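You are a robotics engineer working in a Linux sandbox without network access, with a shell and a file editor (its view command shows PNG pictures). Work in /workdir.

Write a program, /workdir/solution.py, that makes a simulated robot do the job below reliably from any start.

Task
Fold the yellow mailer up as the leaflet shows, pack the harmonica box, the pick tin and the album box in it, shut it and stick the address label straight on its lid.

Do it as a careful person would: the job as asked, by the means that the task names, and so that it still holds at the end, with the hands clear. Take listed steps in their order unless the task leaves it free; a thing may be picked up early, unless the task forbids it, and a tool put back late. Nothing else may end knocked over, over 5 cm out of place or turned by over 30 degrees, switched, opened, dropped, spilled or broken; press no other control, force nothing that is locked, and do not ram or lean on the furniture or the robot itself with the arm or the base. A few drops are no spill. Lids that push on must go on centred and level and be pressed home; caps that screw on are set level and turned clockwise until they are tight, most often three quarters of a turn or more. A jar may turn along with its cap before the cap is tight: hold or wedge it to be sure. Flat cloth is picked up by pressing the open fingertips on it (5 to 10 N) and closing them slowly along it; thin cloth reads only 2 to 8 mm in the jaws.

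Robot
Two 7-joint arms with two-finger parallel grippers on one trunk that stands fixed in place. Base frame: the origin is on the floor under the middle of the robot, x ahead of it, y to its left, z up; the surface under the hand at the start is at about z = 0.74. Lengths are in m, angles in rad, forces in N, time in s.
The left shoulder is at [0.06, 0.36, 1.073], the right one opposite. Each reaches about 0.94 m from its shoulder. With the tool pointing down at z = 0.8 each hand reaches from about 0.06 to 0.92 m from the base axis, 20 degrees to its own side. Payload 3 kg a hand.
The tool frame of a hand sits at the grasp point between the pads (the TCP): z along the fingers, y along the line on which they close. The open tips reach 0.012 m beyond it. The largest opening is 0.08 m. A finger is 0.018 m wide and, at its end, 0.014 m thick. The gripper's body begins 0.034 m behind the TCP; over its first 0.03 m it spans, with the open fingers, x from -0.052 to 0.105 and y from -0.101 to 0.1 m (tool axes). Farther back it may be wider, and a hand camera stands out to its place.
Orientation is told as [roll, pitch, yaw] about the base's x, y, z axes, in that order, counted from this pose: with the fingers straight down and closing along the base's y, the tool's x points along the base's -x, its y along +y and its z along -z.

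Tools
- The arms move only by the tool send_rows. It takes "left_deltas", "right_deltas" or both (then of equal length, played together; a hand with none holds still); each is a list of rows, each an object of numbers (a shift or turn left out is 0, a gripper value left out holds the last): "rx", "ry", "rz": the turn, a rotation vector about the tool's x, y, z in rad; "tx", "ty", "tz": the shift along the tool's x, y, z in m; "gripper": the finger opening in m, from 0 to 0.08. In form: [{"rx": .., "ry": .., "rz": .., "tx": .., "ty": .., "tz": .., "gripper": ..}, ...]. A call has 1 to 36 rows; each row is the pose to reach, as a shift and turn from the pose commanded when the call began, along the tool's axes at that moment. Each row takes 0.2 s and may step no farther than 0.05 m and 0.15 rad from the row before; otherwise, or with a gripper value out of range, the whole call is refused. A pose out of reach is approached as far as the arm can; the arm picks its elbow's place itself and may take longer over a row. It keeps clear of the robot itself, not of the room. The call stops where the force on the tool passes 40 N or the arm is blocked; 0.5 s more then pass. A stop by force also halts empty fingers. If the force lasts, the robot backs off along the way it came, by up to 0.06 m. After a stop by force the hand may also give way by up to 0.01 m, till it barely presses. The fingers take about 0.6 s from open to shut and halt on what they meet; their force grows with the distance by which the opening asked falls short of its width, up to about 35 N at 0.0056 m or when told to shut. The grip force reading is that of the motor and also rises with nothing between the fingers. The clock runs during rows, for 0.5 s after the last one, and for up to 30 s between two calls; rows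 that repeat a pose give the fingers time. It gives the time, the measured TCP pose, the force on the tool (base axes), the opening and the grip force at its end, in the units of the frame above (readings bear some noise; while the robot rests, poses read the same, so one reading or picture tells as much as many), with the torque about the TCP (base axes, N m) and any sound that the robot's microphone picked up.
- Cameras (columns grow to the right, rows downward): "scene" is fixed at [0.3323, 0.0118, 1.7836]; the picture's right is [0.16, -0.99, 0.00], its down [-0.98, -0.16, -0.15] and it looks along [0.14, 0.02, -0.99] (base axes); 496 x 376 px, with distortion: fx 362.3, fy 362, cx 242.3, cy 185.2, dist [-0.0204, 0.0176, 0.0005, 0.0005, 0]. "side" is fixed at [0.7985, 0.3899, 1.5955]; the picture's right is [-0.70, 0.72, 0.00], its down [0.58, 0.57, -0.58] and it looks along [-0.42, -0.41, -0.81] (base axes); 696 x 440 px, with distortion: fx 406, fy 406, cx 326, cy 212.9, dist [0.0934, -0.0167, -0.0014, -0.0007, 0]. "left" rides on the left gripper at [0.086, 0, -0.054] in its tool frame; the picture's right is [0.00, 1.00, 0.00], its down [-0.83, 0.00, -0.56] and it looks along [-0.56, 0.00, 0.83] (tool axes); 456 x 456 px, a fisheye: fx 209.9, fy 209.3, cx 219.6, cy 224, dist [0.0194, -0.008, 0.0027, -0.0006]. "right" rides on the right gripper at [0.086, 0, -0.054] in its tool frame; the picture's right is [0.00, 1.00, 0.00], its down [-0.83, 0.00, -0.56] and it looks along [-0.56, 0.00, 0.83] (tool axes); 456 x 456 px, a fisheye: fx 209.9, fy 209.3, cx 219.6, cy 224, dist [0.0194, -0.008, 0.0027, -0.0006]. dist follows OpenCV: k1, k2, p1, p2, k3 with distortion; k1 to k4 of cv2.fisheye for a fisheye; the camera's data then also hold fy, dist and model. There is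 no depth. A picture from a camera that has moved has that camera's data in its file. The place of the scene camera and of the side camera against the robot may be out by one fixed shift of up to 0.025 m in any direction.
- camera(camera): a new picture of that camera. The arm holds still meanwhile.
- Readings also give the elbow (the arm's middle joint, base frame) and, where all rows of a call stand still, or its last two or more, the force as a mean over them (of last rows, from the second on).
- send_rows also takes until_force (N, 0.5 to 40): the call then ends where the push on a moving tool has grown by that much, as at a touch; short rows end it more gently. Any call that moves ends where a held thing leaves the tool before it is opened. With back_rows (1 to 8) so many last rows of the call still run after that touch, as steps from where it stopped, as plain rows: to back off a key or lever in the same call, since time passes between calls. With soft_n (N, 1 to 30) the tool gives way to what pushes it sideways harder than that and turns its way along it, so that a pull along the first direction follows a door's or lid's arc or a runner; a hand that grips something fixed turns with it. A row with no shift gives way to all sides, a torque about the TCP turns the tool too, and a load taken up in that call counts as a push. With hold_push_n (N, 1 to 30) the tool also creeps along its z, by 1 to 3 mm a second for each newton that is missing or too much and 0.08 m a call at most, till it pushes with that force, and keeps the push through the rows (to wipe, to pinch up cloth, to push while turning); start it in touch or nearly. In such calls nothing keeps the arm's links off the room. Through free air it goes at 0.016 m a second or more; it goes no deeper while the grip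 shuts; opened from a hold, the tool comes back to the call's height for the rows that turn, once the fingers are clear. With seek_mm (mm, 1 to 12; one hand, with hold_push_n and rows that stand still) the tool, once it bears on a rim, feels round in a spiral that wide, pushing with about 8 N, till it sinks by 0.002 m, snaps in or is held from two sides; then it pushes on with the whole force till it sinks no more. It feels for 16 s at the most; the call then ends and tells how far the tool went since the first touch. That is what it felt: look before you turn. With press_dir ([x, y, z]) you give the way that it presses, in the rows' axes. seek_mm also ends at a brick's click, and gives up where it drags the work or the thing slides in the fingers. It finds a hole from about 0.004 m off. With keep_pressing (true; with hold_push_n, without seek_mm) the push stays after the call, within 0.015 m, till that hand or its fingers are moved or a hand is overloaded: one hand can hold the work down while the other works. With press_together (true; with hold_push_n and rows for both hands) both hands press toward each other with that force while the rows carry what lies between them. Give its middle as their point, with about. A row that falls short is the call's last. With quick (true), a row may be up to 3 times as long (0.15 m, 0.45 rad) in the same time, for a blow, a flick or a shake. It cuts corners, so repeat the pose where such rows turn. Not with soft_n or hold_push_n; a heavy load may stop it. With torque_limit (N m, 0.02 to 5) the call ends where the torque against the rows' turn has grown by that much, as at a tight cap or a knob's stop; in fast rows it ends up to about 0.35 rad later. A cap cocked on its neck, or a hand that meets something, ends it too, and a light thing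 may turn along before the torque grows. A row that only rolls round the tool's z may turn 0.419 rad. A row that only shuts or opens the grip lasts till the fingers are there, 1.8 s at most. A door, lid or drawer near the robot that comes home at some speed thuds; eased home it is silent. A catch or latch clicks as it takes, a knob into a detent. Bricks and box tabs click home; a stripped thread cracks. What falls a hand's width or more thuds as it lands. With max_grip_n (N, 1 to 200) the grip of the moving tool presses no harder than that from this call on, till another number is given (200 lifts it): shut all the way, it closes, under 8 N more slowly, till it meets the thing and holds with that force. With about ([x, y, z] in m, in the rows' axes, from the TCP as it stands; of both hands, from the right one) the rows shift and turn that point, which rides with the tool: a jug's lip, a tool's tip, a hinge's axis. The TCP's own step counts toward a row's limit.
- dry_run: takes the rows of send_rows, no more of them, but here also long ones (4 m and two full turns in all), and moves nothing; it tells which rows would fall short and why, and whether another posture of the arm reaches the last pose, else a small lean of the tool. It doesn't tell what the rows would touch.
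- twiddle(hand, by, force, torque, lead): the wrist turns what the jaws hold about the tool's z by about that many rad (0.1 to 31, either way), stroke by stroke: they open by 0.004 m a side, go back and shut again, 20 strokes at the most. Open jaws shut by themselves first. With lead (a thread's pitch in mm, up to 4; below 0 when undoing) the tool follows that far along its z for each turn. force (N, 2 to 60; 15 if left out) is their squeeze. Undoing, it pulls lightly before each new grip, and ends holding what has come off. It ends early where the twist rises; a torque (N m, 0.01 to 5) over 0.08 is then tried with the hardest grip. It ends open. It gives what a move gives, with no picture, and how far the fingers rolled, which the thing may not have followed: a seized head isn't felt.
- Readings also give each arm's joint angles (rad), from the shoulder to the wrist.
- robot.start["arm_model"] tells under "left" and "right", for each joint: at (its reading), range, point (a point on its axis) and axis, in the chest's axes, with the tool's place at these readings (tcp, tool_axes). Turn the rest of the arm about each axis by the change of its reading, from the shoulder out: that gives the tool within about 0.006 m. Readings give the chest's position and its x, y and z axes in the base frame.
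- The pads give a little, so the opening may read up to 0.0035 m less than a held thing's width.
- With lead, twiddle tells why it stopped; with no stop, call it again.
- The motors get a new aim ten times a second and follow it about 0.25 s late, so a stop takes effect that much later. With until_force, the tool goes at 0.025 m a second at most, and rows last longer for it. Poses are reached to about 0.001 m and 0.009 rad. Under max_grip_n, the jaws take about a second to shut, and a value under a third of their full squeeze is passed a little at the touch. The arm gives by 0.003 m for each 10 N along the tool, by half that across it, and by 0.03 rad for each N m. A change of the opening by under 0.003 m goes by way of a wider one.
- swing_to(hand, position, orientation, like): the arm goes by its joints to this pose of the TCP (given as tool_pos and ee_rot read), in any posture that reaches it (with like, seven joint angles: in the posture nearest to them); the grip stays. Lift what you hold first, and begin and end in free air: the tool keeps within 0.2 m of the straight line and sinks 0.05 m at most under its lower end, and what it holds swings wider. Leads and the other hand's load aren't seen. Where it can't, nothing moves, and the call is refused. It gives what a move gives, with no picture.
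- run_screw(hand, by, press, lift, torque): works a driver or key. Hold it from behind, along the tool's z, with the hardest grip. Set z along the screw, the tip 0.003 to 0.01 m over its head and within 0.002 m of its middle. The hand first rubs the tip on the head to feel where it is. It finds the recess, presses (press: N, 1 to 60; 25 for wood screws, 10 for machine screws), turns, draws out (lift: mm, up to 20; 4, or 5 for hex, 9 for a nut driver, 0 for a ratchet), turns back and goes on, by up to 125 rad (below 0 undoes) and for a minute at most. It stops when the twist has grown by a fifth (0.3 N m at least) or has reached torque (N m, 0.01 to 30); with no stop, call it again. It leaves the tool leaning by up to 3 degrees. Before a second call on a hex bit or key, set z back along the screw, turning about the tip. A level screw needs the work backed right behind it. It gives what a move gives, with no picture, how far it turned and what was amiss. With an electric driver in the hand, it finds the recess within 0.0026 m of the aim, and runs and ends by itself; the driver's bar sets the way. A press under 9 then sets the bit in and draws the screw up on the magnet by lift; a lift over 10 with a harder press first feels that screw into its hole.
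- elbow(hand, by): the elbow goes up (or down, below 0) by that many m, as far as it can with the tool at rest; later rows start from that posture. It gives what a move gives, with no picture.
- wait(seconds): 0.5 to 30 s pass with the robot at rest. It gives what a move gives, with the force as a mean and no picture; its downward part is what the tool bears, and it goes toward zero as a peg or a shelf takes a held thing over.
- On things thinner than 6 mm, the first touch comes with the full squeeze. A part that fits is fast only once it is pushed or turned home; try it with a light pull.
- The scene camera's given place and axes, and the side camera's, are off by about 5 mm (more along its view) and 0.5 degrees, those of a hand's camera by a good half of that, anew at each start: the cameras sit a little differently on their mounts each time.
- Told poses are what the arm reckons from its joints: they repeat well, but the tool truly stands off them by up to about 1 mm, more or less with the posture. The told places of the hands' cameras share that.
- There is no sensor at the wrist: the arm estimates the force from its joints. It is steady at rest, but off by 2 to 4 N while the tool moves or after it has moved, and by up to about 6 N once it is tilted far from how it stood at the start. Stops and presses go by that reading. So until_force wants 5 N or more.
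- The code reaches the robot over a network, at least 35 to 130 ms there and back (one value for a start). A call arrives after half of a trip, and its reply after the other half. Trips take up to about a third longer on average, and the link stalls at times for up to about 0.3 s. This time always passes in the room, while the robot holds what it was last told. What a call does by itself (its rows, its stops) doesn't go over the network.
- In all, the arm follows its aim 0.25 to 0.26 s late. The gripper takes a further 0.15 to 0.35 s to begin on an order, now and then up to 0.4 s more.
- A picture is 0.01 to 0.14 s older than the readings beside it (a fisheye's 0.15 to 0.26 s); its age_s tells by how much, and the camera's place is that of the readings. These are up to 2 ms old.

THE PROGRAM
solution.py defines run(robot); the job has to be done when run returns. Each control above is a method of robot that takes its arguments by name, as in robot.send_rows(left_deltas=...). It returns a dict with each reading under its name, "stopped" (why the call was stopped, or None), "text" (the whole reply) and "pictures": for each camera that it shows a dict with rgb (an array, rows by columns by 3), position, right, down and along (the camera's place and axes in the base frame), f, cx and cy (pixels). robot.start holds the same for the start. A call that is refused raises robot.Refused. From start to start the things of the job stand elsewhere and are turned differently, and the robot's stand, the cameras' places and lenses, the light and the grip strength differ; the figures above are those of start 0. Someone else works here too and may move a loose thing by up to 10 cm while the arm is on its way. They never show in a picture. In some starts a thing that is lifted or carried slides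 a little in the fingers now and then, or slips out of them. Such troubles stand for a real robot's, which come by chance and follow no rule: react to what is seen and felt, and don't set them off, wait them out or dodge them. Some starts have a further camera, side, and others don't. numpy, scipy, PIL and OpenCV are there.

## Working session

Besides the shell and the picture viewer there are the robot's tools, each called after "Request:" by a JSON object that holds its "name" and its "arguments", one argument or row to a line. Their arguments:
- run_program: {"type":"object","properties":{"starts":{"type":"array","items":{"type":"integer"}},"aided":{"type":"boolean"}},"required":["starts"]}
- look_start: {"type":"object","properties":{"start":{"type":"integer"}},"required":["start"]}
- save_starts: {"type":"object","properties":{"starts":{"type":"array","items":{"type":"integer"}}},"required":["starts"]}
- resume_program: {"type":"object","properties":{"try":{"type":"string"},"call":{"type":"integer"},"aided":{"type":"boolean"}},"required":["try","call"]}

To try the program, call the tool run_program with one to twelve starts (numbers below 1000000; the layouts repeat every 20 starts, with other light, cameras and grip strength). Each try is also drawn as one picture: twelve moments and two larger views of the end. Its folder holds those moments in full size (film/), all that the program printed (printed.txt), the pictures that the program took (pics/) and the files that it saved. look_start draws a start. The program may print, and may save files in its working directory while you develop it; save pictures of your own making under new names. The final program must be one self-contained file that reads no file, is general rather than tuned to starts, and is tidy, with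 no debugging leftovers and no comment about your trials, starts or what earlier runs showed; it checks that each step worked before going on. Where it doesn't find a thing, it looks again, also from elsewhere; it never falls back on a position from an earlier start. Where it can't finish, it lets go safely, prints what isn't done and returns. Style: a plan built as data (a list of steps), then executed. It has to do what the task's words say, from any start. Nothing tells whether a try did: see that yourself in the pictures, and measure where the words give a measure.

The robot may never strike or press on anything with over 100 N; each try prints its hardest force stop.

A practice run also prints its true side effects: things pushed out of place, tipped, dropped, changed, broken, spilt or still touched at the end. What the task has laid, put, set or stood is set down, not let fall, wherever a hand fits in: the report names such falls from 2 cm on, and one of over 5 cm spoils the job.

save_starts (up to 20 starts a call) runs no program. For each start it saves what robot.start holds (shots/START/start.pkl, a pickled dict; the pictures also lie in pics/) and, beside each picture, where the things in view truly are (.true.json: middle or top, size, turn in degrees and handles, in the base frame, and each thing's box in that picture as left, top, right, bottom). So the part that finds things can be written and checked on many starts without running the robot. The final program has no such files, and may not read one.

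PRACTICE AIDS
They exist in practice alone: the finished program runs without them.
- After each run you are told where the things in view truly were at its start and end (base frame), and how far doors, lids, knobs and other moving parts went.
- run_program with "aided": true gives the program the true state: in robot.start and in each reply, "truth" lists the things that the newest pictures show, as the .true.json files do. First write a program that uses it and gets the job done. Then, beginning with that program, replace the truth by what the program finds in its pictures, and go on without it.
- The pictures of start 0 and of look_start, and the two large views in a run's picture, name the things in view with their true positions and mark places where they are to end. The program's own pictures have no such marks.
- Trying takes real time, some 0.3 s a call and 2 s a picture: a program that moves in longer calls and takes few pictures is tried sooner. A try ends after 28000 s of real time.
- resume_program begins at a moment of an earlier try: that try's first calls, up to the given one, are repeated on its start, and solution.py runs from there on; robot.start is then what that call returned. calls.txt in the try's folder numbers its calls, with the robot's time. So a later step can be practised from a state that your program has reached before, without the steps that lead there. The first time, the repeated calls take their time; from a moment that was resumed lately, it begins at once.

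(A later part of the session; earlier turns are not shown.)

```bash
cd /workdir && cat mk.sh build.sh && wc -l p/*.py && cat p/9_plan.py p/8_label.py
```

```text
#!/bin/bash
# mk.sh 'python settings' [state file to resume from]
cd /workdir; cat p/[0-9]_*.py dev/tap.py > solution.py
if [ -n "$2" ]; then f=$(ls $2); b=$(basename "$f" .pkl); echo "RESUME='$(base64 -w0 "$f")'; FIRST=\"$(echo $b | cut -d_ -f3-)\"" >> solution.py; echo $f; fi
echo "$1" >> solution.py; python3 -m py_compile solution.py
#!/bin/bash
# build.sh [extra files] : p/*.py (+ extra) -> solution.py
cd /workdir; cat p/[0-9]_*.py "$@" > solution.py
  233 p/1_geom.py
  276 p/2_see.py
  179 p/3_arms.py
  110 p/4_room.py
  112 p/5_job.py
  394 p/6_fold.py
  130 p/7_pack.py
  115 p/8_label.py
  105 p/9_plan.py
 1654 total


# ---------------------------------------------------------------- the plan

# A step is done when its folds rest between their least and most angles and its check holds.
# The steps that it needs are seen to before each try, since things may have been moved meanwhile.
Step = namedtuple("Step", "name act needs folds check", defaults=[(), {}, None])
Fold = namedtuple("Fold", "usual least most", defaults=[-180, 180])
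TRIES = 8


def mailer_at(name):
    return Step(f"bring the mailer to where its {name} can be worked on", partial(bring_mailer, name=name),
                check=partial(at_station, name=name))


def room_for(name):
    return Step(f"make room to reach the {name}", partial(draw_mailer_away, name=name),
                check=partial(hand_fits, name=name))


ROOM = Step("make room", clear_the_way, check=way_is_clear)
FOR_WALLS, FOR_SIDES, FOR_LID = [ROOM, mailer_at("walls")], [ROOM, mailer_at("sides")], [mailer_at("lid")]

PLAN = [
    Step("find the things", survey, check=surveyed),
    Step("raise the front wall", raise_front_wall, FOR_WALLS, {"front": Fold(75, 50, 110)}),
    Step("crease the back wall", break_back_crease, FOR_WALLS,
         {"base": Fold(0), "back": Fold(30, 16, 110), "front": Fold(68)}),
    Step("raise the back wall", raise_back_wall, FOR_WALLS,
         {"back": Fold(78, 66, 100), **dict.fromkeys(("lid", "flap", "left back ear", "right back ear"), Fold(0))}),
    Step("square the front wall", square_front_wall, FOR_WALLS,
         {"front": Fold(92, 85, 110), "left front ear": Fold(-26), "right front ear": Fold(-26)}),
    *[Step(f"fold in the {side} ears", partial(fold_ears, hand=side), FOR_SIDES,
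           {"back": Fold(70), f"{side} front ear": Fold(94, 72, 115), f"{side} back ear": Fold(86, 72, 115)})
      for side in HANDS],
    *[Step(f"roll the {side} side wall", partial(roll_side, hand=side), FOR_SIDES,
           {"back": Fold(84), f"{side} outer": Fold(90, 82, 98), f"{side} top": Fold(90), f"{side} inner": Fold(90)},
           lambda job, side=side: side in job.latched) for side in HANDS],
    *[Step(f"fold in the {side} wing", partial(fold_wing, hand=side), FOR_SIDES, {f"{side} wing": Fold(97, 85, 125)})
      for side in HANDS],
    Step("crease the lid and its flap", bend_lid_back, FOR_SIDES, {"lid": Fold(-48, -64, -35), "flap": Fold(52)}),
    *[Step(f"pack the {name}", partial(pack, name=name), [room_for(name)], check=partial(packed, name=name))
      for name in ITEMS],
    Step("raise the lid", raise_lid, FOR_LID, {"lid": Fold(-6, -20, 20)}),
    Step("shut the lid", shut_lid, FOR_LID, {"lid": Fold(92, 86, 100), "flap": Fold(88)}),
    Step("lay the label on the lid", lay_label, FOR_LID, check=label_on_lid),
    Step("press the label down", press_label, check=labelled),
]


def is_done(job, step):
    return (all(fold.least <= job.fold(name) <= fold.most for name, fold in step.folds.items())
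            and (step.check is None or step.check(job)))


def let_go(job):
    """Set down what the hands hold, ease the jaws and back out; a hand that holds the card goes last."""
    arms = job.arms
    low = [hand for hand in HANDS if arms.aim[hand].point[2] < HIGH]
    for hand in sorted(low, key=arms.pinches_card):
        with suppress(Setback, arms.robot.Refused):
            width = arms.pose(hand).opening
            if width > arms.aim[hand].opening + 25:
                arms.set_down(hand, 4)
            if width > arms.aim[hand].opening + 1:
                arms.grip(hand, min(80, max(30, width + 12)))
            arms.move({hand: shifted(arms.aim[hand], -60 * arms.aim[hand].axes[:, 2])}, 10, max_grip_n=200)


def attempt(job, name, act):
    """Act, and let go if that goes wrong."""
    try:
        act(job)
        return True
    except (Setback, job.arms.robot.Refused) as trouble:
        print(f"{name}: {trouble}")
        let_go(job)
        return False


def carry_out(job, step):
    """Try a step till the pictures show it done."""
    look = partial(Job.look, hoped={name: fold.usual for name, fold in step.folds.items()})
    for _ in range(TRIES):
        if is_done(job, step):
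            return
        for needed in step.needs:
            carry_out(job, needed)
        attempt(job, step.name, step.act)
        need(not surveyed(job) or any(attempt(job, "look", look) for _ in range(2)), "the mailer is lost from sight")
    need(is_done(job, step), f"{TRIES} tries to {step.name} failed")


def run(robot):
    job = Job(robot)
    for number, step in enumerate(PLAN):
        try:
            carry_out(job, step)
        except (Setback, robot.Refused) as trouble:
            let_go(job)
            print(f"Could not {step.name}: {trouble}")
            print("Not done: " + "; ".join(left.name for left in PLAN[number:]))
            return
    print("The mailer is folded, packed, shut and labelled.")


# ---------------------------------------------------------------- the label
# The label bends between its thirds. One third juts out from the feeder and serves as a tab.

THIRD, BITE = 29.7, 9
LID_TOP = 75
LABEL_PLACE = (22, 1, 0)


def on_tab(frame, root, lift, pitch, opening=0):
    """The lower pad under the tab's edge, with the tab lifted about its root and the fingers pitched down."""
    edge = root + rx(-lift) @ (0, -THIRD, 0)
    return frame(edge, rx(90 - pitch) @ down(0), (0, opening / 2, TIP[2] - BITE), opening)


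def peel_label(job):
    """Look at the label from close by, lift its tab with one finger, pinch it and peel it off."""
    arms, pitch = job.arms, 45
    job.stand_alone(LEFT, Frame.of(job.label).origin)
    for _ in range(3):
        before = Frame.of(job.label)
        arms.travel({LEFT: before((0, 15, 170), down(-90))})
        arms.wait(0.5)
        found = find_label([job.view(LEFT)])
        need(found, "the label is not on its feeder")
        job.label, label = found, Frame.of(found)
        if label.near(before, 15, 15):
            break
    root = np.array([0, -THIRD / 2, FEEDER_TOP])
    under = on_tab(label, root, -14, pitch, 36)
    # Fingers that point away from the robot need the forearm rolled over and the elbow to one side.
    way = 1 if label.yaw + 90 + bearing(LEFT, label.origin) < -4 else -1
    arms.move({LEFT: at_height(arms.aim[LEFT], 240)})
    arms.swing(LEFT, at_height(under, 190), (1.3 * way, 0.8, -1.2 * way, 2.4, 2.2 * way, 0.6, 1.2 * way - 1.55))
    arms.move({LEFT: [shifted(under, label.axes @ shift) for shift in ((0, -18, 40), (0, -18, 0))]}, 20)
    arms.move({LEFT: [under] + [on_tab(label, root, lift, pitch, opening)
                                for lift, opening in ((0, 34), (20, 24), (pitch, 8))]}, 3)
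    arms.move({LEFT: on_tab(label, root, pitch, pitch)}, hold=5)
    need(holds_label(arms), "the label's tab is not in the jaws")
    peel = [(0, THIRD / 2, FEEDER_TOP) + rx(-angle) @ (0, -THIRD, 0) for angle in (15, 30, pitch)]
    arms.move({LEFT: [on_tab(label, spot, pitch, pitch) for spot in peel + [peel[-1] + (0, 5, 40)]]}, 4)
    lifted = at_height(arms.aim[LEFT], 200)
    arms.move({LEFT: [lifted, lifted._replace(point=np.r_[within_reach(LEFT, lifted.point, 560, 760), 272])]}, 15)


def label_near(views, frame, height, pitch=0):
    """The state of the label at about this height and turn, or None."""
    white = cv2.morphologyEx(from_above(views, "white", height), cv2.MORPH_CLOSE, np.ones((5, 5)))
    near = np.linalg.norm(MAP - frame.origin[:2], axis=2) < 45
    guesses = match_outline(white, LABEL, frame.yaw + np.arange(-40, 41, 8), near)
    return best_fit(views, LABEL, [{**guess, "z": height, "pitch": pitch} for guess in guesses])


def holds_label(arms):
    return 0.15 < arms.pose(LEFT).opening < 1


def presser(frame, y, height):
    return frame((0, y, LID_TOP + height), rx(-55) @ down(-90), (-8, 0, 12), 0)


def lay_label(job):
    """Line the label up over the lid, lay its far end down, hold that with the other hand and let the tab go."""
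    arms, pitch = job.arms, 32
    grip = place = Frame(*job.box.world(LABEL_PLACE)[:2], job.box.yaw)

    def holding_at(height, opening=0, back=0):
        return on_tab(grip, (0, -THIRD / 2, LID_TOP + height) + rx(-pitch) @ (0, -back, 0), pitch, pitch, opening)

    if not holds_label(arms):
        peel_label(job)
    arms.stand(LEFT, *place.world((0, -100, 0))[:2])
    arms.stand(RIGHT, *place.world((0, 260, 0))[:2])
    arms.travel({LEFT: holding_at(50), RIGHT: presser(place, 75, 50)}, 20)
    for _ in range(3):
        arms.wait(0.5)
        view = job.view(RIGHT)
        held = label_near([view], place, LID_TOP + 41, -pitch - 3)
        need(held, "the label does not show in the jaws")
        need(Frame.of(shift_onto_card([view], job.mailer)).near(job.box, 18, 6), "the mailer has moved")
        landing = Frame(*Frame.of(held).world((0, 6.5, 0))[:2], held["yaw"])
        if landing.near(place, 2.5, 1.5):
            break
        grip = Frame(*place.world(landing.local(grip.origin))[:2], grip.yaw + place.yaw - landing.yaw)
        arms.move({LEFT: holding_at(50)}, 5)
    arms.move({LEFT: holding_at(3)}, 4)
    arms.move({RIGHT: presser(place, THIRD, 8)}, 15)
    with suppress(Setback):
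        arms.move({RIGHT: [presser(place, *spot) for spot in ((THIRD, -5), (THIRD, 5), (5, 5), (5, -5))]}, 1.5)
    arms.move({LEFT: [holding_at(3, 8)] * 4 + [holding_at(3, 8, 25)]}, 3)
    arms.move({LEFT: holding_at(40, 8, 120)})


def label_on_lid(job):
    return label_near(job.views, job.box, LID_TOP)


def press_label(job):
    """Press on each third of the label."""
    arms, found = job.arms, label_on_lid(job)
    need(found, "the label does not show on the lid")
    place = Frame.of(found)
    arms.travel({RIGHT: presser(place, THIRD, 25)})
    for y in (THIRD, 0, -THIRD):
        arms.move({RIGHT: presser(place, y, 5)}, 10)
        arms.move({RIGHT: presser(place, y, -6.5 + y / 20)}, 1.2, hold=3)
        need(arms.lag(RIGHT)[2] > 1.5, "the fingers do not meet the label")
        arms.move({RIGHT: presser(place, y, 8)}, 5)
    job.label_pressed = True


def labelled(job):
    found = job.label_pressed and label_on_lid(job)
    return found and abs(wrap(found["yaw"] - job.box.yaw)) < 8
```

```bash
cd /workdir && cat p/3_arms.py p/5_job.py
```

```text
# ---------------------------------------------------------------- moving

WORLD = Frame(0, 0, 0)
HIGH = 320
SHOULDER = {hand: np.array([60.0, 360 * SIDE[hand]]) for hand in HANDS}


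def reach(hand, points):
    return np.linalg.norm(np.asarray(points)[..., :2] - SHOULDER[hand], axis=-1)


def bearing(hand, point):
    """How far the arm turns inward to reach a point."""
    x, y = point[:2] - SHOULDER[hand]
    return -SIDE[hand] * np.degrees(np.arctan2(y, x))


def within_reach(hand, point, least, most):
    """The nearest spot that lies so far from the shoulder."""
    radius = reach(hand, point)
    return SHOULDER[hand] + (point[:2] - SHOULDER[hand]) * np.clip(radius, least, most) / radius


def wrist_roll(hand, pose):
    """How far the wrist is rolled from the middle of its range."""
    azimuth = np.degrees(np.arctan2(pose.axes[1, 0], pose.axes[0, 0]))
    return wrap(azimuth - SIDE[hand] * (135 - bearing(hand, pose.point)))


def turn_between(a, b):
    return Rotation.from_matrix(a.axes.T @ b.axes).as_rotvec()


def blend(a, b, part):
    axes = a.axes @ Rotation.from_rotvec(part * turn_between(a, b)).as_matrix()
    return Pose(a.point + part * (b.point - a.point), axes, a.opening + part * (b.opening - a.opening))


def shifted(pose, shift):
    return pose._replace(point=pose.point + shift)


def at_height(pose, height):
    return shifted(pose, (0, 0, height + TIP[2] - pose.point[2]))


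def no_lower(pose, z):
    return shifted(pose, (0, 0, max(0, z - pose.point[2])))


class Arms:
    """Moves the hands along lists of poses, and keeps the newest readings."""

    def __init__(self, robot):
        self.robot, self.reading = robot, robot.wait(seconds=0.5)
        self.aim, self.clicks = {hand: self.pose(hand) for hand in HANDS}, 0
        self.table_corner = np.array([240, -270])

    def pose(self, hand):
        axes = Rotation.from_euler("xyz", self.reading[f"{hand}_ee_rot"]).as_matrix() @ down(180)
        return Pose(1000 * np.array(self.reading[f"{hand}_tool_pos"]) - TABLE, axes,
                    np.clip(1000 * self.reading[f"{hand}_gripper_width"], 0, 80))

    def lag(self, hand):
        """How far what the hand presses on keeps it from its aim."""
        return self.pose(hand).point - self.aim[hand].point

    def course(self, paths, step, turn):
        """Rows of poses that take each hand through its path, in step with the other."""
        rows = [{hand: self.aim[hand] for hand in paths}]
        for k in range(max(map(len, paths.values()))):
            legs = {}
            for hand, path in paths.items():
                a, b = rows[-1][hand], path[min(k, len(path) - 1)]
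                legs[hand] = a, b._replace(opening=a.opening if b.opening is None else b.opening)
            count = max(max(np.linalg.norm(b.point - a.point) / step, abs(b.opening - a.opening) / step,
                            np.degrees(np.linalg.norm(turn_between(a, b))) / turn, 1) for a, b in legs.values())
            rows += [{hand: blend(*leg, part) for hand, leg in legs.items()}
                     for part in np.linspace(0, 1, int(np.ceil(count)) + 1)[1:]]
        return rows[1:]

    def delta(self, hand, pose):
        aim = self.aim[hand]
        values = np.r_[(pose.point - aim.point) @ aim.axes / 1000, turn_between(aim, pose), pose.opening / 1000]
        return dict(zip(("tx", "ty", "tz", "rx", "ry", "rz", "gripper"), map(float, values)))

    def play(self, rows, **options):
        while rows:
            batch = rows[:36]
            deltas = {f"{hand}_deltas": [self.delta(hand, row[hand]) for row in batch] for hand in batch[0]}
            self.reading = self.robot.send_rows(**deltas, **options)
            self.clicks += self.reading["text"].count("click")
            stopped = self.reading["stopped"] or ""
            last_row = re.search(r"row (\d+)", stopped)
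            done = np.clip(int(last_row[1]), 1, len(batch)) if last_row else len(batch)
            self.aim.update(batch[done - 1])
            if stopped or "out of reach" in self.reading["text"]:
                short = max(np.linalg.norm(self.lag(hand)) for hand in batch[0])
                self.aim.update({hand: self.pose(hand)._replace(opening=self.aim[hand].opening) for hand in batch[0]})
                emptied = any(f"({hand} hand)" in stopped and self.pose(hand).opening < 1 for hand in HANDS)
                harmless = ("left the tool" in stopped and not emptied) if stopped else short < 5
                need(harmless, stopped or "a pose was out of reach")
            rows = rows[done:]

    def move(self, paths, step=40, turn=8, hold=0, **options):
        """Follow the paths at so many mm and degrees a row, then hold still for some rows."""
        rows = self.course({hand: [path] if isinstance(path, Pose) else path for hand, path in paths.items()},
                           step, turn)
        self.play(rows + rows[-1:] * hold, **options)

    def overhang(self, pose):
        """How far the wrist is out toward the table's right side, where a lamp's shade is overhead."""
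        ahead, left = (pose.point - 270 * pose.axes[:, 2])[:2] - self.table_corner
        return max(0, ahead - left - 280)

    def ceiling(self, pose):
        return HIGH + TIP[2] - min(self.overhang(pose), 110)

    def raised(self, pose):
        return shifted(at_height(pose, HIGH), np.array([-0.6, 0.4, 0]) * self.overhang(pose))

    def travel(self, goals, step=40):
        """Cross over to above the goals, as high as may be and rolling each wrist the way it can, and descend."""
        paths = {}
        for hand, goal in goals.items():
            start = self.aim[hand]
            over = no_lower(goal, min(start.point[2], self.ceiling(goal)))
            roll = wrist_roll(hand, over) - wrist_roll(hand, start)
            paths[hand] = [Pose((start.point + over.point) / 2, rz(roll / 2) @ start.axes), over, goal]
        self.move(paths, step)

    def rise(self):
        """Lift the hands, keeping them from folding in toward the shoulders."""
        paths = {}
        for hand, aim in self.aim.items():
            if aim.point[2] < HIGH:
                eased = aim._replace(point=np.r_[within_reach(hand, aim.point, 330, 760), aim.point[2] + 30])
                paths[hand] = [eased, no_lower(eased, self.ceiling(eased)), self.raised(eased)]
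        if paths:
            self.move(paths)

    def grip(self, hand, opening, hold=3, **options):
        """Set the jaws and give the opening that they come to."""
        self.play([{hand: self.aim[hand]._replace(opening=opening)}] * (1 + hold), **options)
        return self.pose(hand).opening

    def pinches_card(self, hand):
        return 1 < self.pose(hand).opening < 6

    def pinch_card(self, hand, name):
        self.grip(hand, 0)
        need(self.pinches_card(hand), f"the {name} is not in the jaws")

    def set_down(self, hand, lowest):
        """Lower the hand till what it holds bears on something."""
        with suppress(Setback):
            self.move({hand: at_height(self.aim[hand], lowest)}, 2, until_force=7)

    def wait(self, seconds):
        self.reading = self.robot.wait(seconds=seconds)

    def swing(self, hand, pose, posture):
        """Go by the joints to a pose, in about this posture turned toward it."""
        like = np.array(posture) + np.radians([bearing(hand, pose.point)] + [0] * 6)
        self.reading = self.robot.swing_to(
            hand=hand, position=((pose.point + TABLE) / 1000).tolist(), like=like.tolist(),
            orientation=Rotation.from_matrix(pose.axes @ down(180)).as_euler("xyz").tolist())
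        self.aim[hand] = (self.pose(hand) if self.reading["stopped"] else pose)._replace(opening=self.aim[hand].opening)
        need(not self.reading["stopped"], self.reading["stopped"])

    def stand(self, hand, x, y):
        """Go high over a spot, with the elbow up and the camera toward the robot. The arm draws in to swing aside."""
        goal = self.raised(WORLD((x, y, 0), down(180)))
        aside = {bearing(hand, pose.point) < -30 for pose in (self.aim[hand], goal)}
        for pose in [self.raised(WORLD((380, 360 * SIDE[hand], 0), down(180)))] * (len(aside) - 1) + [goal]:
            if not np.allclose(pose.point, self.aim[hand].point):
                self.swing(hand, pose, (0, -0.35, 0, 2.45, 0, 1.05, 0))


# ---------------------------------------------------------------- what the robot knows

class Job:
    """The arms, and where the pictures last showed each thing."""

    def __init__(self, robot):
        self.arms = Arms(robot)
        self.mounts = {hand: np.zeros(6) for hand in HANDS}
        self.mailer = self.label = self.table = self.obstacles = self.carried_to = None
        self.views, self.items, self.stations = [], {}, {}
        self.soft, self.latched, self.stowed = set(), set(), set()
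        self.label_pressed = False

    @property
    def box(self):
        return Frame.of(self.mailer)

    def fold(self, name):
        return self.mailer.get(name, 0)

    def view(self, hand):
        picture = self.arms.robot.camera(camera=hand)["pictures"][hand]
        return View(hand, picture, self.arms.pose(hand), self.mounts[hand])

    def stand_aside(self, hand):
        self.arms.stand(hand, 160, 630 * SIDE[hand])

    def stand_alone(self, hand, point):
        """Bring one hand high over a point, with the other out of its way."""
        self.stand_aside(OTHER[hand])
        self.arms.stand(hand, *within_reach(hand, point, 400, 500))

    def watch(self, x, y):
        """Look down on a spot with both hands."""
        self.arms.rise()
        spots = {hand: (np.clip(x - 50, 400, 600), y + 180 * SIDE[hand]) for hand in HANDS}
        for hand in sorted(HANDS, key=lambda h: np.linalg.norm(self.arms.aim[h].point[:2] - spots[OTHER[h]])):
            self.arms.stand(hand, *spots[hand])
        self.arms.play([{hand: self.arms.aim[hand]._replace(opening=0) for hand in HANDS}] * 2)
        self.views = [self.view(hand) for hand in HANDS]
        return self.views

    def search(self, spot, find):
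        """Look at a spot, and from around it if need be, till find(views) gives something."""
        views = []
        for shift in ((0, 0), (110, -120), (110, 120), (-60, 0)):
            views += self.watch(*(spot[:2] + np.array(shift)))
            found = find(views)
            if found:
                self.views = views
                return found
        return None

    def look(self, hoped):
        """Find the mailer again, where hoped gives the folds that have been worked on."""
        locked = {f"{side} {part}" for side in self.latched for part in ("outer", "top", "inner")} - set(hoped)
        self.soft -= locked
        before = {**self.mailer, **dict.fromkeys(locked, 90), "base": 0}
        place = self.carried_to or self.box
        guesses = [{**before, **hoped, "x": place.x, "y": place.y, "yaw": place.yaw}, before]
        found = self.search(place.world((0, 30, 0)), lambda views: track_mailer(views, guesses, hoped, self.soft))
        need(found, "the mailer is not to be seen")
        self.mailer, self.carried_to = found, None
        self.soft |= set(hoped) - {"base"}

    def has_left(self, name):
        """Whether the last pictures show bare table or card where an item lay."""
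        bare = from_above(self.views, "table", 10) + 0.5 * from_above(self.views, "yellow", 10) * (self.fold("front") < 10)
        return bare[item_ground({name: self.items[name]}, 0)].mean() > 0.4

    def find_again(self, name):
        """Find an item outside the mailer, in the last pictures or in more, and tell whether that worked."""
        table = self.table * ~ground([rectangle(-80, 80, -50, 50)] * len(self.latched), [self.box])
        find = partial(find_item, name=name, table=table)
        found = find(self.views) or self.search(Frame.of(self.items.get(name, self.mailer)).origin * (1, 0.5, 0), find)
        self.items.update({name: found} if found else {})
        return bool(found)


def survey(job):
    """Find everything, true up the hand cameras on the blank's outline, and lay out the stations."""
    arms = job.arms
    blank = job.search(np.array([500, 0]), find_blank)
    need(blank, "the mailer is not to be seen")
    views, middle = list(job.views), Frame.of(blank).world(BLANK_MIDDLE)
    job.stand_aside(RIGHT)
    for hand in HANDS:
        for x, y, azimuth in ((0, 70, 90), (70, 20, 0)):
            arms.move({hand: WORLD(middle + (x, y * SIDE[hand], 210), down(azimuth * SIDE[hand]))}, hold=2)
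            views.append(job.view(hand))
        arms.rise()
        job.stand_aside(hand)
    job.mailer = fit(views, MAILER, blank, {"x": 20, "y": 20, "yaw": 10}, (8, 4, 2.5, 2.5), job.mounts)
    need(all(support([view], MAILER, job.mailer) > 0.6 for view in views[-4:]), "the pictures of the blank disagree")
    job.views, job.table = views, find_table(views)
    arms.table_corner = MAP[job.table > 0].min(0)
    for name in ITEMS:
        need(job.find_again(name), f"the {name} is not to be seen")
    job.label = find_label(views) or job.search(np.array([550, 150]), find_label)
    need(job.label, "the label is not to be seen")
    job.obstacles = find_obstacles(views, job.table, job.mailer, job.items, job.label)
    job.stations = {name: place_station(station, job.table, job.obstacles) for name, station in STATIONS.items()}


def surveyed(job):
    return bool(job.stations)


def at_station(job, name):
    return job.box.near(job.stations[name], 25, 8)
```

```bash
cd /workdir && ./build.sh && cat p/6_fold.py
```

```text
# ---------------------------------------------------------------- folding
# A crease springs back by about a third, so each is folded well beyond square and held there.

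SET_TIME = 5
FRONT_HINGE, BACK_HINGE = np.array([0, -56.5, 1.5]), np.array([0, 56.5, 1.5])
SIDE_FINGER = (0, 47, 12)
TABS = 2


def slide_blank(job, goal):
    """Slide and turn the flat blank with a shut fingertip in each of two opposite notches."""
    arms, route, levels = job.arms, blank_route(job.box, goal), dict.fromkeys(HANDS, 0)

    def stretch(notch):
        """As much of the route as keeps the left hand's notch on the left and within its reach."""
        return list(takewhile(lambda frame: (frame.axes @ notch)[1] > 56 and reach(LEFT, frame.world(notch)) < 775, route))

    def merit(notch, azimuths):
        bodies = ground(HAND, [Frame(*job.box.world(SIDE[hand] * notch)[:2], azimuths[hand]) for hand in HANDS], 12)
        return min(len(stretch(notch)), 7), -(bodies & job.obstacles).sum(), len(stretch(notch))

    def finger(frame, hand, gap=1.0, height=1.4):
        axes = down(azimuths[hand] - frame.yaw)
        spot = (137, 58) + np.abs(axes[:2, :2]) @ (8.5, 13.5) + gap
        return frame((*(SIDE[hand] * np.sign(notch[:2]) * spot), levels[hand] + height), axes)

    notch, azimuths = max(((np.array([x, y, 0]), {LEFT: azimuth, RIGHT: 180}) for azimuth in (180, 220, 140)
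                           for x in (148, -148) for y in (71, -71)), key=lambda choice: merit(*choice))
    frames = stretch(notch)
    need(frames, "the blank is out of reach")
    arms.travel({hand: finger(frames[0], hand, 9, 8) for hand in HANDS})
    arms.move({hand: finger(frames[0], hand, 9, -1.5) for hand in HANDS}, 0.5)
    levels.update({hand: arms.lag(hand)[2] - 1.5 for hand in HANDS})
    need(max(levels.values()) < 2, "a fingertip stands on the blank")
    arms.move({hand: [finger(frames[0], hand, 9), finger(frames[0], hand)] for hand in HANDS}, 3)
    job.carried_to = frames[-1]
    arms.move({hand: [finger(frame, hand) for frame in frames] for hand in HANDS}, 9)
    arms.move({hand: [finger(frames[-1], hand, 7), finger(frames[-1], hand, 7, 20)] for hand in HANDS}, 8)


def raise_front_wall(job):
    """Hold the base down, pick the wall's edge up by friction, get a finger under it and fold it over."""
    arms, box = job.arms, job.box

    def holder(height, y=48):
        return box((0, y, height), rx(-22) @ down(90), (8, 0, 12), 70)

    def picker(y, z, roll=0):
        return box((-25, y, z), rz(-5) @ ry(roll) @ down(-90), (-8.5, 25, 12), 40)

    def lifter(y, z, depth=0, tilt=0, roll=9):
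        return box((25, y, z), rz(3) @ rx(tilt) @ ry(roll) @ down(-90), (-8.5, -25, 12 - depth))

    def under(angle, depth, tilt, roll, push):
        c, s = cos_sin(angle)
        return lifter(edge + 71 * (1 - c) + push, 1.5 + 71 * s, depth, tilt, roll)

    arms.travel({RIGHT: holder(30), LEFT: picker(-134, 27)})
    arms.move({RIGHT: holder(8), LEFT: picker(-134, 5)}, 8)
    arms.move({RIGHT: holder(-1.8), LEFT: picker(-134, -1.5)}, 1)
    level = arms.lag(LEFT)[2] - 1.2
    arms.move({LEFT: [picker(-134, level), picker(-128, level), picker(-124, level)],
               RIGHT: [holder(-2), holder(-3), holder(-3, 46)]}, 1.2)
    edge = -124 + (arms.lag(LEFT) @ box.axes)[1]
    arms.move({LEFT: [picker(edge + 3, level), picker(edge + 4, level + 9.5, 9)]}, 2)
    arms.move({LEFT: lifter(edge + 4, level + 1.6)}, 2, 2.9)
    arms.move({LEFT: [under(10, 9, 8, 9, 3), under(16, 11, 18, 9, 2), under(25, 14, 25, 9, 0)]}, 3)
    arms.move({LEFT: [under(40, 18, 25, 5, -1), under(60, 20, 25, 0, -1)]
               + [on_front(box, angle) for angle in (80, 100, 115, 131)]}, 6)
    arms.wait(SET_TIME)
    arms.move({LEFT: [on_front(box, angle) for angle in (110, 85, 60)] + [box((0, -150, 150), down(-90))]}, 15)


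def on_front(box, angle, tilt=27, height=56, x=0):
    """Fingertips on the outside of the front wall."""
    return box(FRONT_HINGE + rx(-angle) @ (x, -height, -1.5), rx(tilt) @ down(-90), (-8.5, 0, 12))


def break_back_crease(job):
    """Hold the back wall flat and swing the base up by the front wall, so that this crease gives and no other."""
    arms, box = job.arms, job.box

    def pinch(base=0, lean=14):
        return box(BACK_HINGE + rx(-base) @ (0, -113, 0) + rx(lean) @ (25, 0, 50), rx(lean) @ down(0), TCP)

    def holder(y, z):
        return box((0, y, z), rx(-50) @ down(-90), (-8, 0, 12), 70)

    arms.travel({LEFT: box((25, -85, 150), rx(14) @ down(0), TCP, 60), RIGHT: holder(190, 150)})
    arms.move({LEFT: pinch(), RIGHT: holder(88, 10)}, 25)
    arms.pinch_card(LEFT, "front wall")
    arms.move({RIGHT: holder(88, -3)}, 2)
    arms.move({LEFT: [pinch(angle) for angle in np.linspace(0, 72, 8)]}, 8)
    arms.wait(4)
    arms.move({LEFT: [pinch(angle) for angle in (60, 48, 35)]}, 10)
    arms.move({RIGHT: [holder(88, 30), holder(130, 130), holder(200, 220)]}, 15)
    arms.move({LEFT: [pinch(24), pinch(12), pinch(), pinch(0, 0), pinch(0, -15), pinch(0, -33)]}, 10)
    arms.wait(4)
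    arms.move({LEFT: [pinch(0, -15), pinch(0, 0), pinch()]}, 10)
    arms.grip(LEFT, 60)


def hold_side_chain(arms, box, hand, other_goal):
    """Press the near side wall flat on the table, while the other hand gets ready."""
    def holder(height):
        return box((172, 0, height), ry(22) @ down(0), (8, 0, 12), 76)
    arms.travel({hand: holder(35), OTHER[hand]: other_goal})
    arms.move({hand: holder(10)}, 9)
    arms.move({hand: holder(-3)}, 2)


def raise_back_wall(job):
    """Get under the lid's end, lift it upright and fold the back wall over."""
    arms, box = job.arms, job.box

    def behind(angle, height, tilt):
        corner = 8.5 * np.clip((180 - tilt - angle) / 10, -1, 1)
        return box(BACK_HINGE + rx(angle) @ (45, height, -1.5), rx(-tilt) @ down(-90), (corner, 0, 12))

    hold_side_chain(arms, box, LEFT, behind(35, 310, 60))
    arms.move({RIGHT: [behind(15, 290, 70), behind(13, 240, 72)]}, 25)
    arms.move({RIGHT: [behind(25, 205, 75), behind(42, 172, 78), behind(60, 170, 78), behind(78, 170, 78),
                       behind(84, 64, 75), behind(100, 65, 57)]}, 15)
    arms.move({RIGHT: [behind(*spot, 45) for spot in np.linspace((112, 67), (146, 53), 4)]}, 6)
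    arms.wait(SET_TIME + 1)
    arms.move({RIGHT: [behind(120, 60, 50), behind(100, 60, 60), behind(82, 66, 75), behind(76, 190, 78),
                       behind(62, 290, 40)]}, 15)


def square_front_wall(job):
    """Fold the front wall nearly flat on the base, so that it comes to rest upright."""
    arms, box = job.arms, job.box
    push = partial(on_front, box, height=62, x=-35)
    ready = box((-35, -150, 130), down(-90))
    hold_side_chain(arms, box, RIGHT, ready)
    arms.move({LEFT: push(45, height=72)}, 25)
    arms.move({LEFT: [push(angle, height=58) for angle in (60, 80, 100, 120)] + [push(135, 20)]}, 8)
    arms.move({LEFT: [push(145, 15), push(160, 15)]}, 1.2)
    arms.wait(SET_TIME + 1)
    arms.move({LEFT: [push(angle, 20) for angle in (140, 120, 100, 80, 65)] + [ready]}, 8)


def front_corner(box, lift=0, lean=0):
    """A pinch on the left end of the front wall."""
    return box(FRONT_HINGE + rx(lean) @ (-66, 0, 56.5) + (0, 0, lift), rx(lean) @ ry(-22) @ down(180), TCP)


def take_front_corner(arms, box, hand):
    arms.travel({hand: front_corner(box, 60)._replace(opening=60)})
    arms.move({hand: front_corner(box)}, 20)
    arms.pinch_card(hand, "front wall")


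def front_middle(box, lift=0, y=0):
    """A pinch on the front wall that keeps the hand between the lid's wings."""
    return box(FRONT_HINGE + (-30, y, 50 + lift), down(180), TCP)


def take_front_middle(job):
    arms, box, y = job.arms, job.box, -62 * cos_sin(job.fold("front"))[0]
    arms.travel({LEFT: front_middle(box, 66, -80)._replace(opening=44)})
    arms.move({LEFT: [front_middle(box, 46, y), front_middle(box, 0, y)]}, 20)
    arms.move({LEFT: front_middle(box)._replace(opening=20)}, 8)
    arms.pinch_card(LEFT, "front wall")


def leave_front_middle(arms, box):
    arms.grip(LEFT, 40)
    arms.move({LEFT: [front_middle(box, 45), front_middle(box, 66, -100)]}, 20)


def carry_mailer(job, goal):
    arms = job.arms
    job.stand_aside(RIGHT)
    take_front_middle(job)
    job.carried_to = goal
    arms.move({LEFT: [front_middle(frame, 3) for frame in frames_between(job.box, goal)]}, 16)
    arms.move({LEFT: front_middle(goal)}, 1.5)
    leave_front_middle(arms, goal)


def bring_mailer(job, name):
    """Move the mailer to a station: slid while it is flat, carried by its front wall later."""
    move = slide_blank if job.fold("front") < 45 else carry_mailer
    move(job, job.stations[name])


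def fold_ears(job, hand):
    """Fold in both ears on this hand's side while the other hand holds the front wall."""
    arms, box, holder = job.arms, job.box.mirror(hand == LEFT), OTHER[hand]

    def on_front_ear(angle, z=53):
        return box(rz(angle) @ (40, -11, z) + (85, -56.5, 0), down(-90), SIDE_FINGER, 80)

    def from_side(x, near, far, z=16):
        return box((x, (near + far) / 2, z), ry(55) @ down(180), opening=far - near)

    take_front_corner(arms, box, holder)
    arms.travel({hand: on_front_ear(-50, 100)})
    arms.move({hand: on_front_ear(-50)}, 20)
    arms.move({hand: [on_front_ear(angle) for angle in np.linspace(-25, 158, 9)]}, 8)
    arms.wait(SET_TIME)
    arms.move({hand: [on_front_ear(133), on_front_ear(108), on_front_ear(83), on_front_ear(83, 100)]}, 10)
    arms.move({hand: [box((210, 0, 150), ry(20) @ down(225)), from_side(195, -2, 72, 80), from_side(155, -2, 72, 20)]})
    arms.move({hand: [from_side(x, -2, far) for x, far in ((133, 72), (133, 58), (131, 44), (122, 28), (109, 22), (87, 22))]}, 5)
    arms.move({hand: [from_side(85, 22, 22)] * 3 + [from_side(64, 23, 23), from_side(64, 35, 35)]}, 5)
    arms.wait(SET_TIME)
    arms.move({hand: [from_side(64, 23, 23), from_side(105, 23, 23), from_side(195, 23, 23, 80)]}, 10)
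    arms.move({hand: box((250, 0, 200), ry(20) @ down(225)), holder: front_corner(box, lean=-1.5)})
    arms.grip(holder, 50)


def on_flap(box, back, lid=0, flap=0, out=0, tip=0, pivot=0):
    """A pinch on the flap at these fold angles, with the mailer tipped about a line at x = pivot."""
    point = BACK_HINGE + rx(back) @ ((-52 - pivot, 71, 0) + rx(lid) @ ((0, 109.5, 0) + rx(flap) @ (0, 49.5 + out, 0)))
    axes = ry(-tip) @ rx(back + lid + flap - 90) @ ry(-17) @ down(180)
    return box(ry(-tip) @ point + (pivot, 0, 0), axes, TCP)


def take_flap(job, box, hand):
    """Put the open jaws over the flap, wherever it leans, and shut them while righting it."""
    angles, upright = [job.fold(name) for name in ("back", "lid", "flap")], on_flap(box, 85)
    job.arms.travel({hand: Pose(on_flap(box, *angles, out=50).point, upright.axes, 76)})
    job.arms.move({hand: Pose(on_flap(box, *angles).point, upright.axes)}, 15)
    job.arms.move({hand: upright._replace(opening=14)}, 10)
    job.arms.pinch_card(hand, "flap")


def raise_side(job, box, hand):
    """Tip the mailer by its flap to get under the side wall, raise the wall and lean its free end inward."""
    arms, holder = job.arms, OTHER[hand]
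    pivot, full_tip = (-89.5, 27) if job.fold(f"{holder} outer") > 30 else (-236, 19)

    def tipped(part):
        return on_flap(box, 82, 1, 1, tip=part * full_tip, pivot=pivot)

    def outer_face(x, z, tilt, opening=0):
        return box((x, -12, z), ry(tilt) @ down(-90), (0, opening / 2 + 14, 12), opening)

    def under(part, angle, radius, tilt):
        x, _, z = ry(-part * full_tip) @ (ry(-angle) @ (radius, 0, 0) + (88 - pivot, 0, 0))
        return outer_face(x + pivot, z, tilt)

    arms.travel({hand: outer_face(250, 190, 30)})
    arms.move({holder: [tipped(0), tipped(0.5), tipped(1)],
               hand: [outer_face(250, 180, 35), outer_face(260, 160, 50), under(1, -9, 185, 72)]}, 20)
    arms.move({hand: under(1, -9, 130, 72)}, 15)
    lowering = ((1, 0, 130, 72), (0.75, 12, 130, 68), (0.5, 26, 128, 60), (0.25, 42, 126, 50), (0, 58, 124, 40))
    arms.move({holder: [tipped(row[0]) for row in lowering], hand: [under(*row) for row in lowering]}, 8, 4.6)
    need(arms.pinches_card(holder) and arms.lag(holder)[2] < 3, "the flap has slid in the jaws")
    arms.move({hand: [under(0, 75, 120, 30), under(0, 92, 116, 20)]}, 10)
    # With the back wall leaning, its ear lifts the wall top so that the tabs pass over the base.
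    arms.move({holder: on_flap(box, 78)}, 5)
    arms.move({hand: [outer_face(68, 112, 20), outer_face(52, 110, 20, 76)]}, 6)


def roll_side(job, hand):
    """Raise this hand's side wall, roll it over the ears and press its tabs home with the palm."""
    arms, box, holder = job.arms, job.box.mirror(hand == LEFT), OTHER[hand]

    def astride(x, z, tilt, opening):
        return box((x, -12, z), ry(tilt) @ down(-90), (0, -opening / 2, 12), opening)

    def over(x, z, opening=None):
        return box((x, -12, z), down(-90), opening=opening)

    def close():
        """Jaws that lean inward lift the inner wall's tabs as they shut."""
        arms.move({hand: [astride(91, 40, 0, 30), astride(91, 42, -10, 28), astride(91, 41, -7, 12)]}, 3, 3.4, hold=5)
        arms.move({hand: over(84.5, 37, 8)}, 3, 3.4, hold=15)
        return arms.pose(hand).opening < 11.5

    def press(heights):
        """Press harder and harder till the tabs click."""
        for height in takewhile(lambda _: arms.clicks < TABS, heights):
            arms.move({hand: over(84, height)}, 0.7, hold=5)
            if arms.lag(hand)[2] > 13.5:
                return

    take_flap(job, box, holder)
    arms.clicks = 0
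    if job.fold(f"{hand} outer") < 44:
        raise_side(job, box, hand)
        arms.move({hand: astride(118, 58, 35, 74)}, 3, 3.4)
    else:
        arms.travel({hand: astride(260, 60, 50, 60)})
        arms.move({hand: astride(127, 48, 50, 60), holder: on_flap(box, 78)}, 8)
        arms.move({hand: astride(100, 55, 45, 64)}, 3, 3.4)
    arms.move({hand: [astride(92, 58, 35, 45), astride(91, 50, 15, 36)]}, 3, 3.4)
    need(any(close() for _ in range(5)), "the side wall does not close")
    arms.move({hand: over(74, 37, 34)}, 5, hold=2)
    arms.move({holder: on_flap(box, 89, 1.3, 1.3)}, 5)
    for _ in range(3):
        arms.move({hand: over(84, 33, 12)}, 3)
        width = arms.grip(hand, 0, hold=8, max_grip_n=7)
        need(width > 7, "the side wall is not in the jaws")
        if width < 11.5:
            press((27, 24, 21, 19, 17.5, 16, 14.5))
        arms.move({hand: over(84, 31, 22)}, hold=5, max_grip_n=200)
        arms.move({hand: over(84, 17)}, 1, hold=8)
        arms.move({hand: over(84, 33)}, 3)
        if arms.clicks:
            job.latched.add(hand)
            break
        close()
    arms.grip(hand, 30)
    arms.move({holder: on_flap(box, 87)}, 5)
    arms.move({hand: [over(84, 95), box((215, -40, 170), down(-90))]}, 20)
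    arms.grip(holder, 60)


def fold_wing(job, hand):
    """Fold in the lid's wing on this hand's side while the other hand holds the flap."""
    arms, box, holder = job.arms, job.box.mirror(hand == LEFT), OTHER[hand]
    axes = ry(25) @ down(-90)

    def on_wing(angle, radius=48):
        return box(rz(-angle) @ (radius, 11, 142) + (77, 61, 0), axes, SIDE_FINGER)

    clear = box((200, -10, 175), axes, SIDE_FINGER, 80)
    take_flap(job, box, holder)
    arms.travel({hand: clear})
    arms.move({hand: [on_wing(-25, 100), on_wing(-20, 52)], holder: on_flap(box, 88)})
    arms.move({hand: [on_wing(*spot) for spot in np.linspace((0, 52), (166, 44), 8)]}, 7)
    arms.wait(SET_TIME)
    arms.move({hand: [on_wing(141), on_wing(116), on_wing(86), clear]}, 10)
    arms.grip(holder, 60)


def bend_lid_back(job):
    """Lay the lid back out of the hands' way, which also creases the flap."""
    arms, box, mirrored = job.arms, job.box, job.box.mirror()
    take_front_middle(job)
    take_flap(job, mirrored, RIGHT)
    arms.move({RIGHT: [on_flap(mirrored, 88, 2 - angle, angle) for angle in np.linspace(10, 95, 8)]}, 6)
    arms.wait(SET_TIME)
    arms.move({RIGHT: [on_flap(mirrored, 88, 2 - angle, angle) for angle in (80, 66, 52)]}, 8)
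    arms.grip(RIGHT, 50)
    leave_front_middle(arms, box)


LID_HINGE = BACK_HINGE + (0, 0, 71)


def raise_lid(job):
    """Push the lid upright from behind while the front wall is held."""
    arms, box = job.arms, job.box.mirror()

    def behind(angle, height, tilt):
        return box(LID_HINGE + (0, 2, 0) + rx(angle) @ (0, 1.5, height), rx(-tilt) @ down(180), (0, -54, 12), 80)

    take_front_middle(job)
    arms.travel({RIGHT: box((0, 260, 220), rx(-30) @ down(180))})
    arms.move({RIGHT: behind(-68, 122, 52)})
    arms.move({RIGHT: [behind(angle, 98, 62) for angle in (-55, -40, -25, -10, 3)]}, 6)
    arms.wait(4)
    arms.move({RIGHT: box((0, 190, 140), rx(-50) @ down(180))}, 8)
    leave_front_middle(arms, job.box)


def shut_lid(job):
    """Steer the flap in behind the front wall, with the other hand as a backstop, and press the lid down."""
    arms, box = job.arms, job.box.mirror()

    def backstop(angle, low=17):
        """One finger on the back wall, the other on the lid."""
        c, s = cos_sin(angle)
        along = np.sqrt(80 ** 2 - (low * s) ** 2) - low * c
        tilt = np.degrees(np.arctan2(along * c + low, along * s))
        return box(LID_HINGE + (0, 2, 1 - low), rx(-tilt) @ down(180), (0, 40, 12), 80)

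    def on_lid(angle):
        return box(LID_HINGE + rx(angle) @ (0, 1.5, 86), rx(-2) @ down(180), (0, -47, 12), 80)

    def steer(lid, flap, tilt, along=38, off=0):
        corner = 8.5 * np.clip((90 + tilt - lid - flap) / 10, -1, 1)
        point = LID_HINGE + rx(lid) @ ((0, 0, 109.5) + rx(flap) @ (0, 1.5 + off, along + 8.5 + corner))
        return box(point, rx(tilt) @ down(-90), (corner, 0, 12), 50)

    lid, flap = job.fold("lid"), job.fold("flap")
    arms.travel({RIGHT: box((0, 190, 140), rx(-50) @ down(180), opening=80), LEFT: steer(lid, flap, 0, 53, 22)})
    arms.move({RIGHT: box((0, 110, 70), rx(-58) @ down(180), (0, 40, 12))})
    arms.move({LEFT: [steer(lid, flap, 0), steer(10, 60, 0), steer(24, 72, 5), steer(34, 86, 15)]}, 6)
    arms.move({RIGHT: backstop(34)}, 6)
    arms.move({LEFT: [steer(40, 102, 25), steer(46, 116, 32)], RIGHT: [backstop(40), backstop(46)]}, 3)
    arms.move({LEFT: [steer(54, 116, 35), steer(60, 116, 35), steer(60, 114, 35, off=3)],
               RIGHT: [backstop(54), backstop(61), backstop(70)]}, 3)
    arms.move({LEFT: [steer(60, 114, 35, 36, 28), box((0, -200, 170), down(-90))]}, 10)
    arms.move({RIGHT: [backstop(78, 14), on_lid(90)]}, 2)
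    arms.move({RIGHT: on_lid(93)}, 1)
    arms.wait(SET_TIME + 1)
    arms.move({RIGHT: box((0, 15, 110), down(180))}, 5)
```

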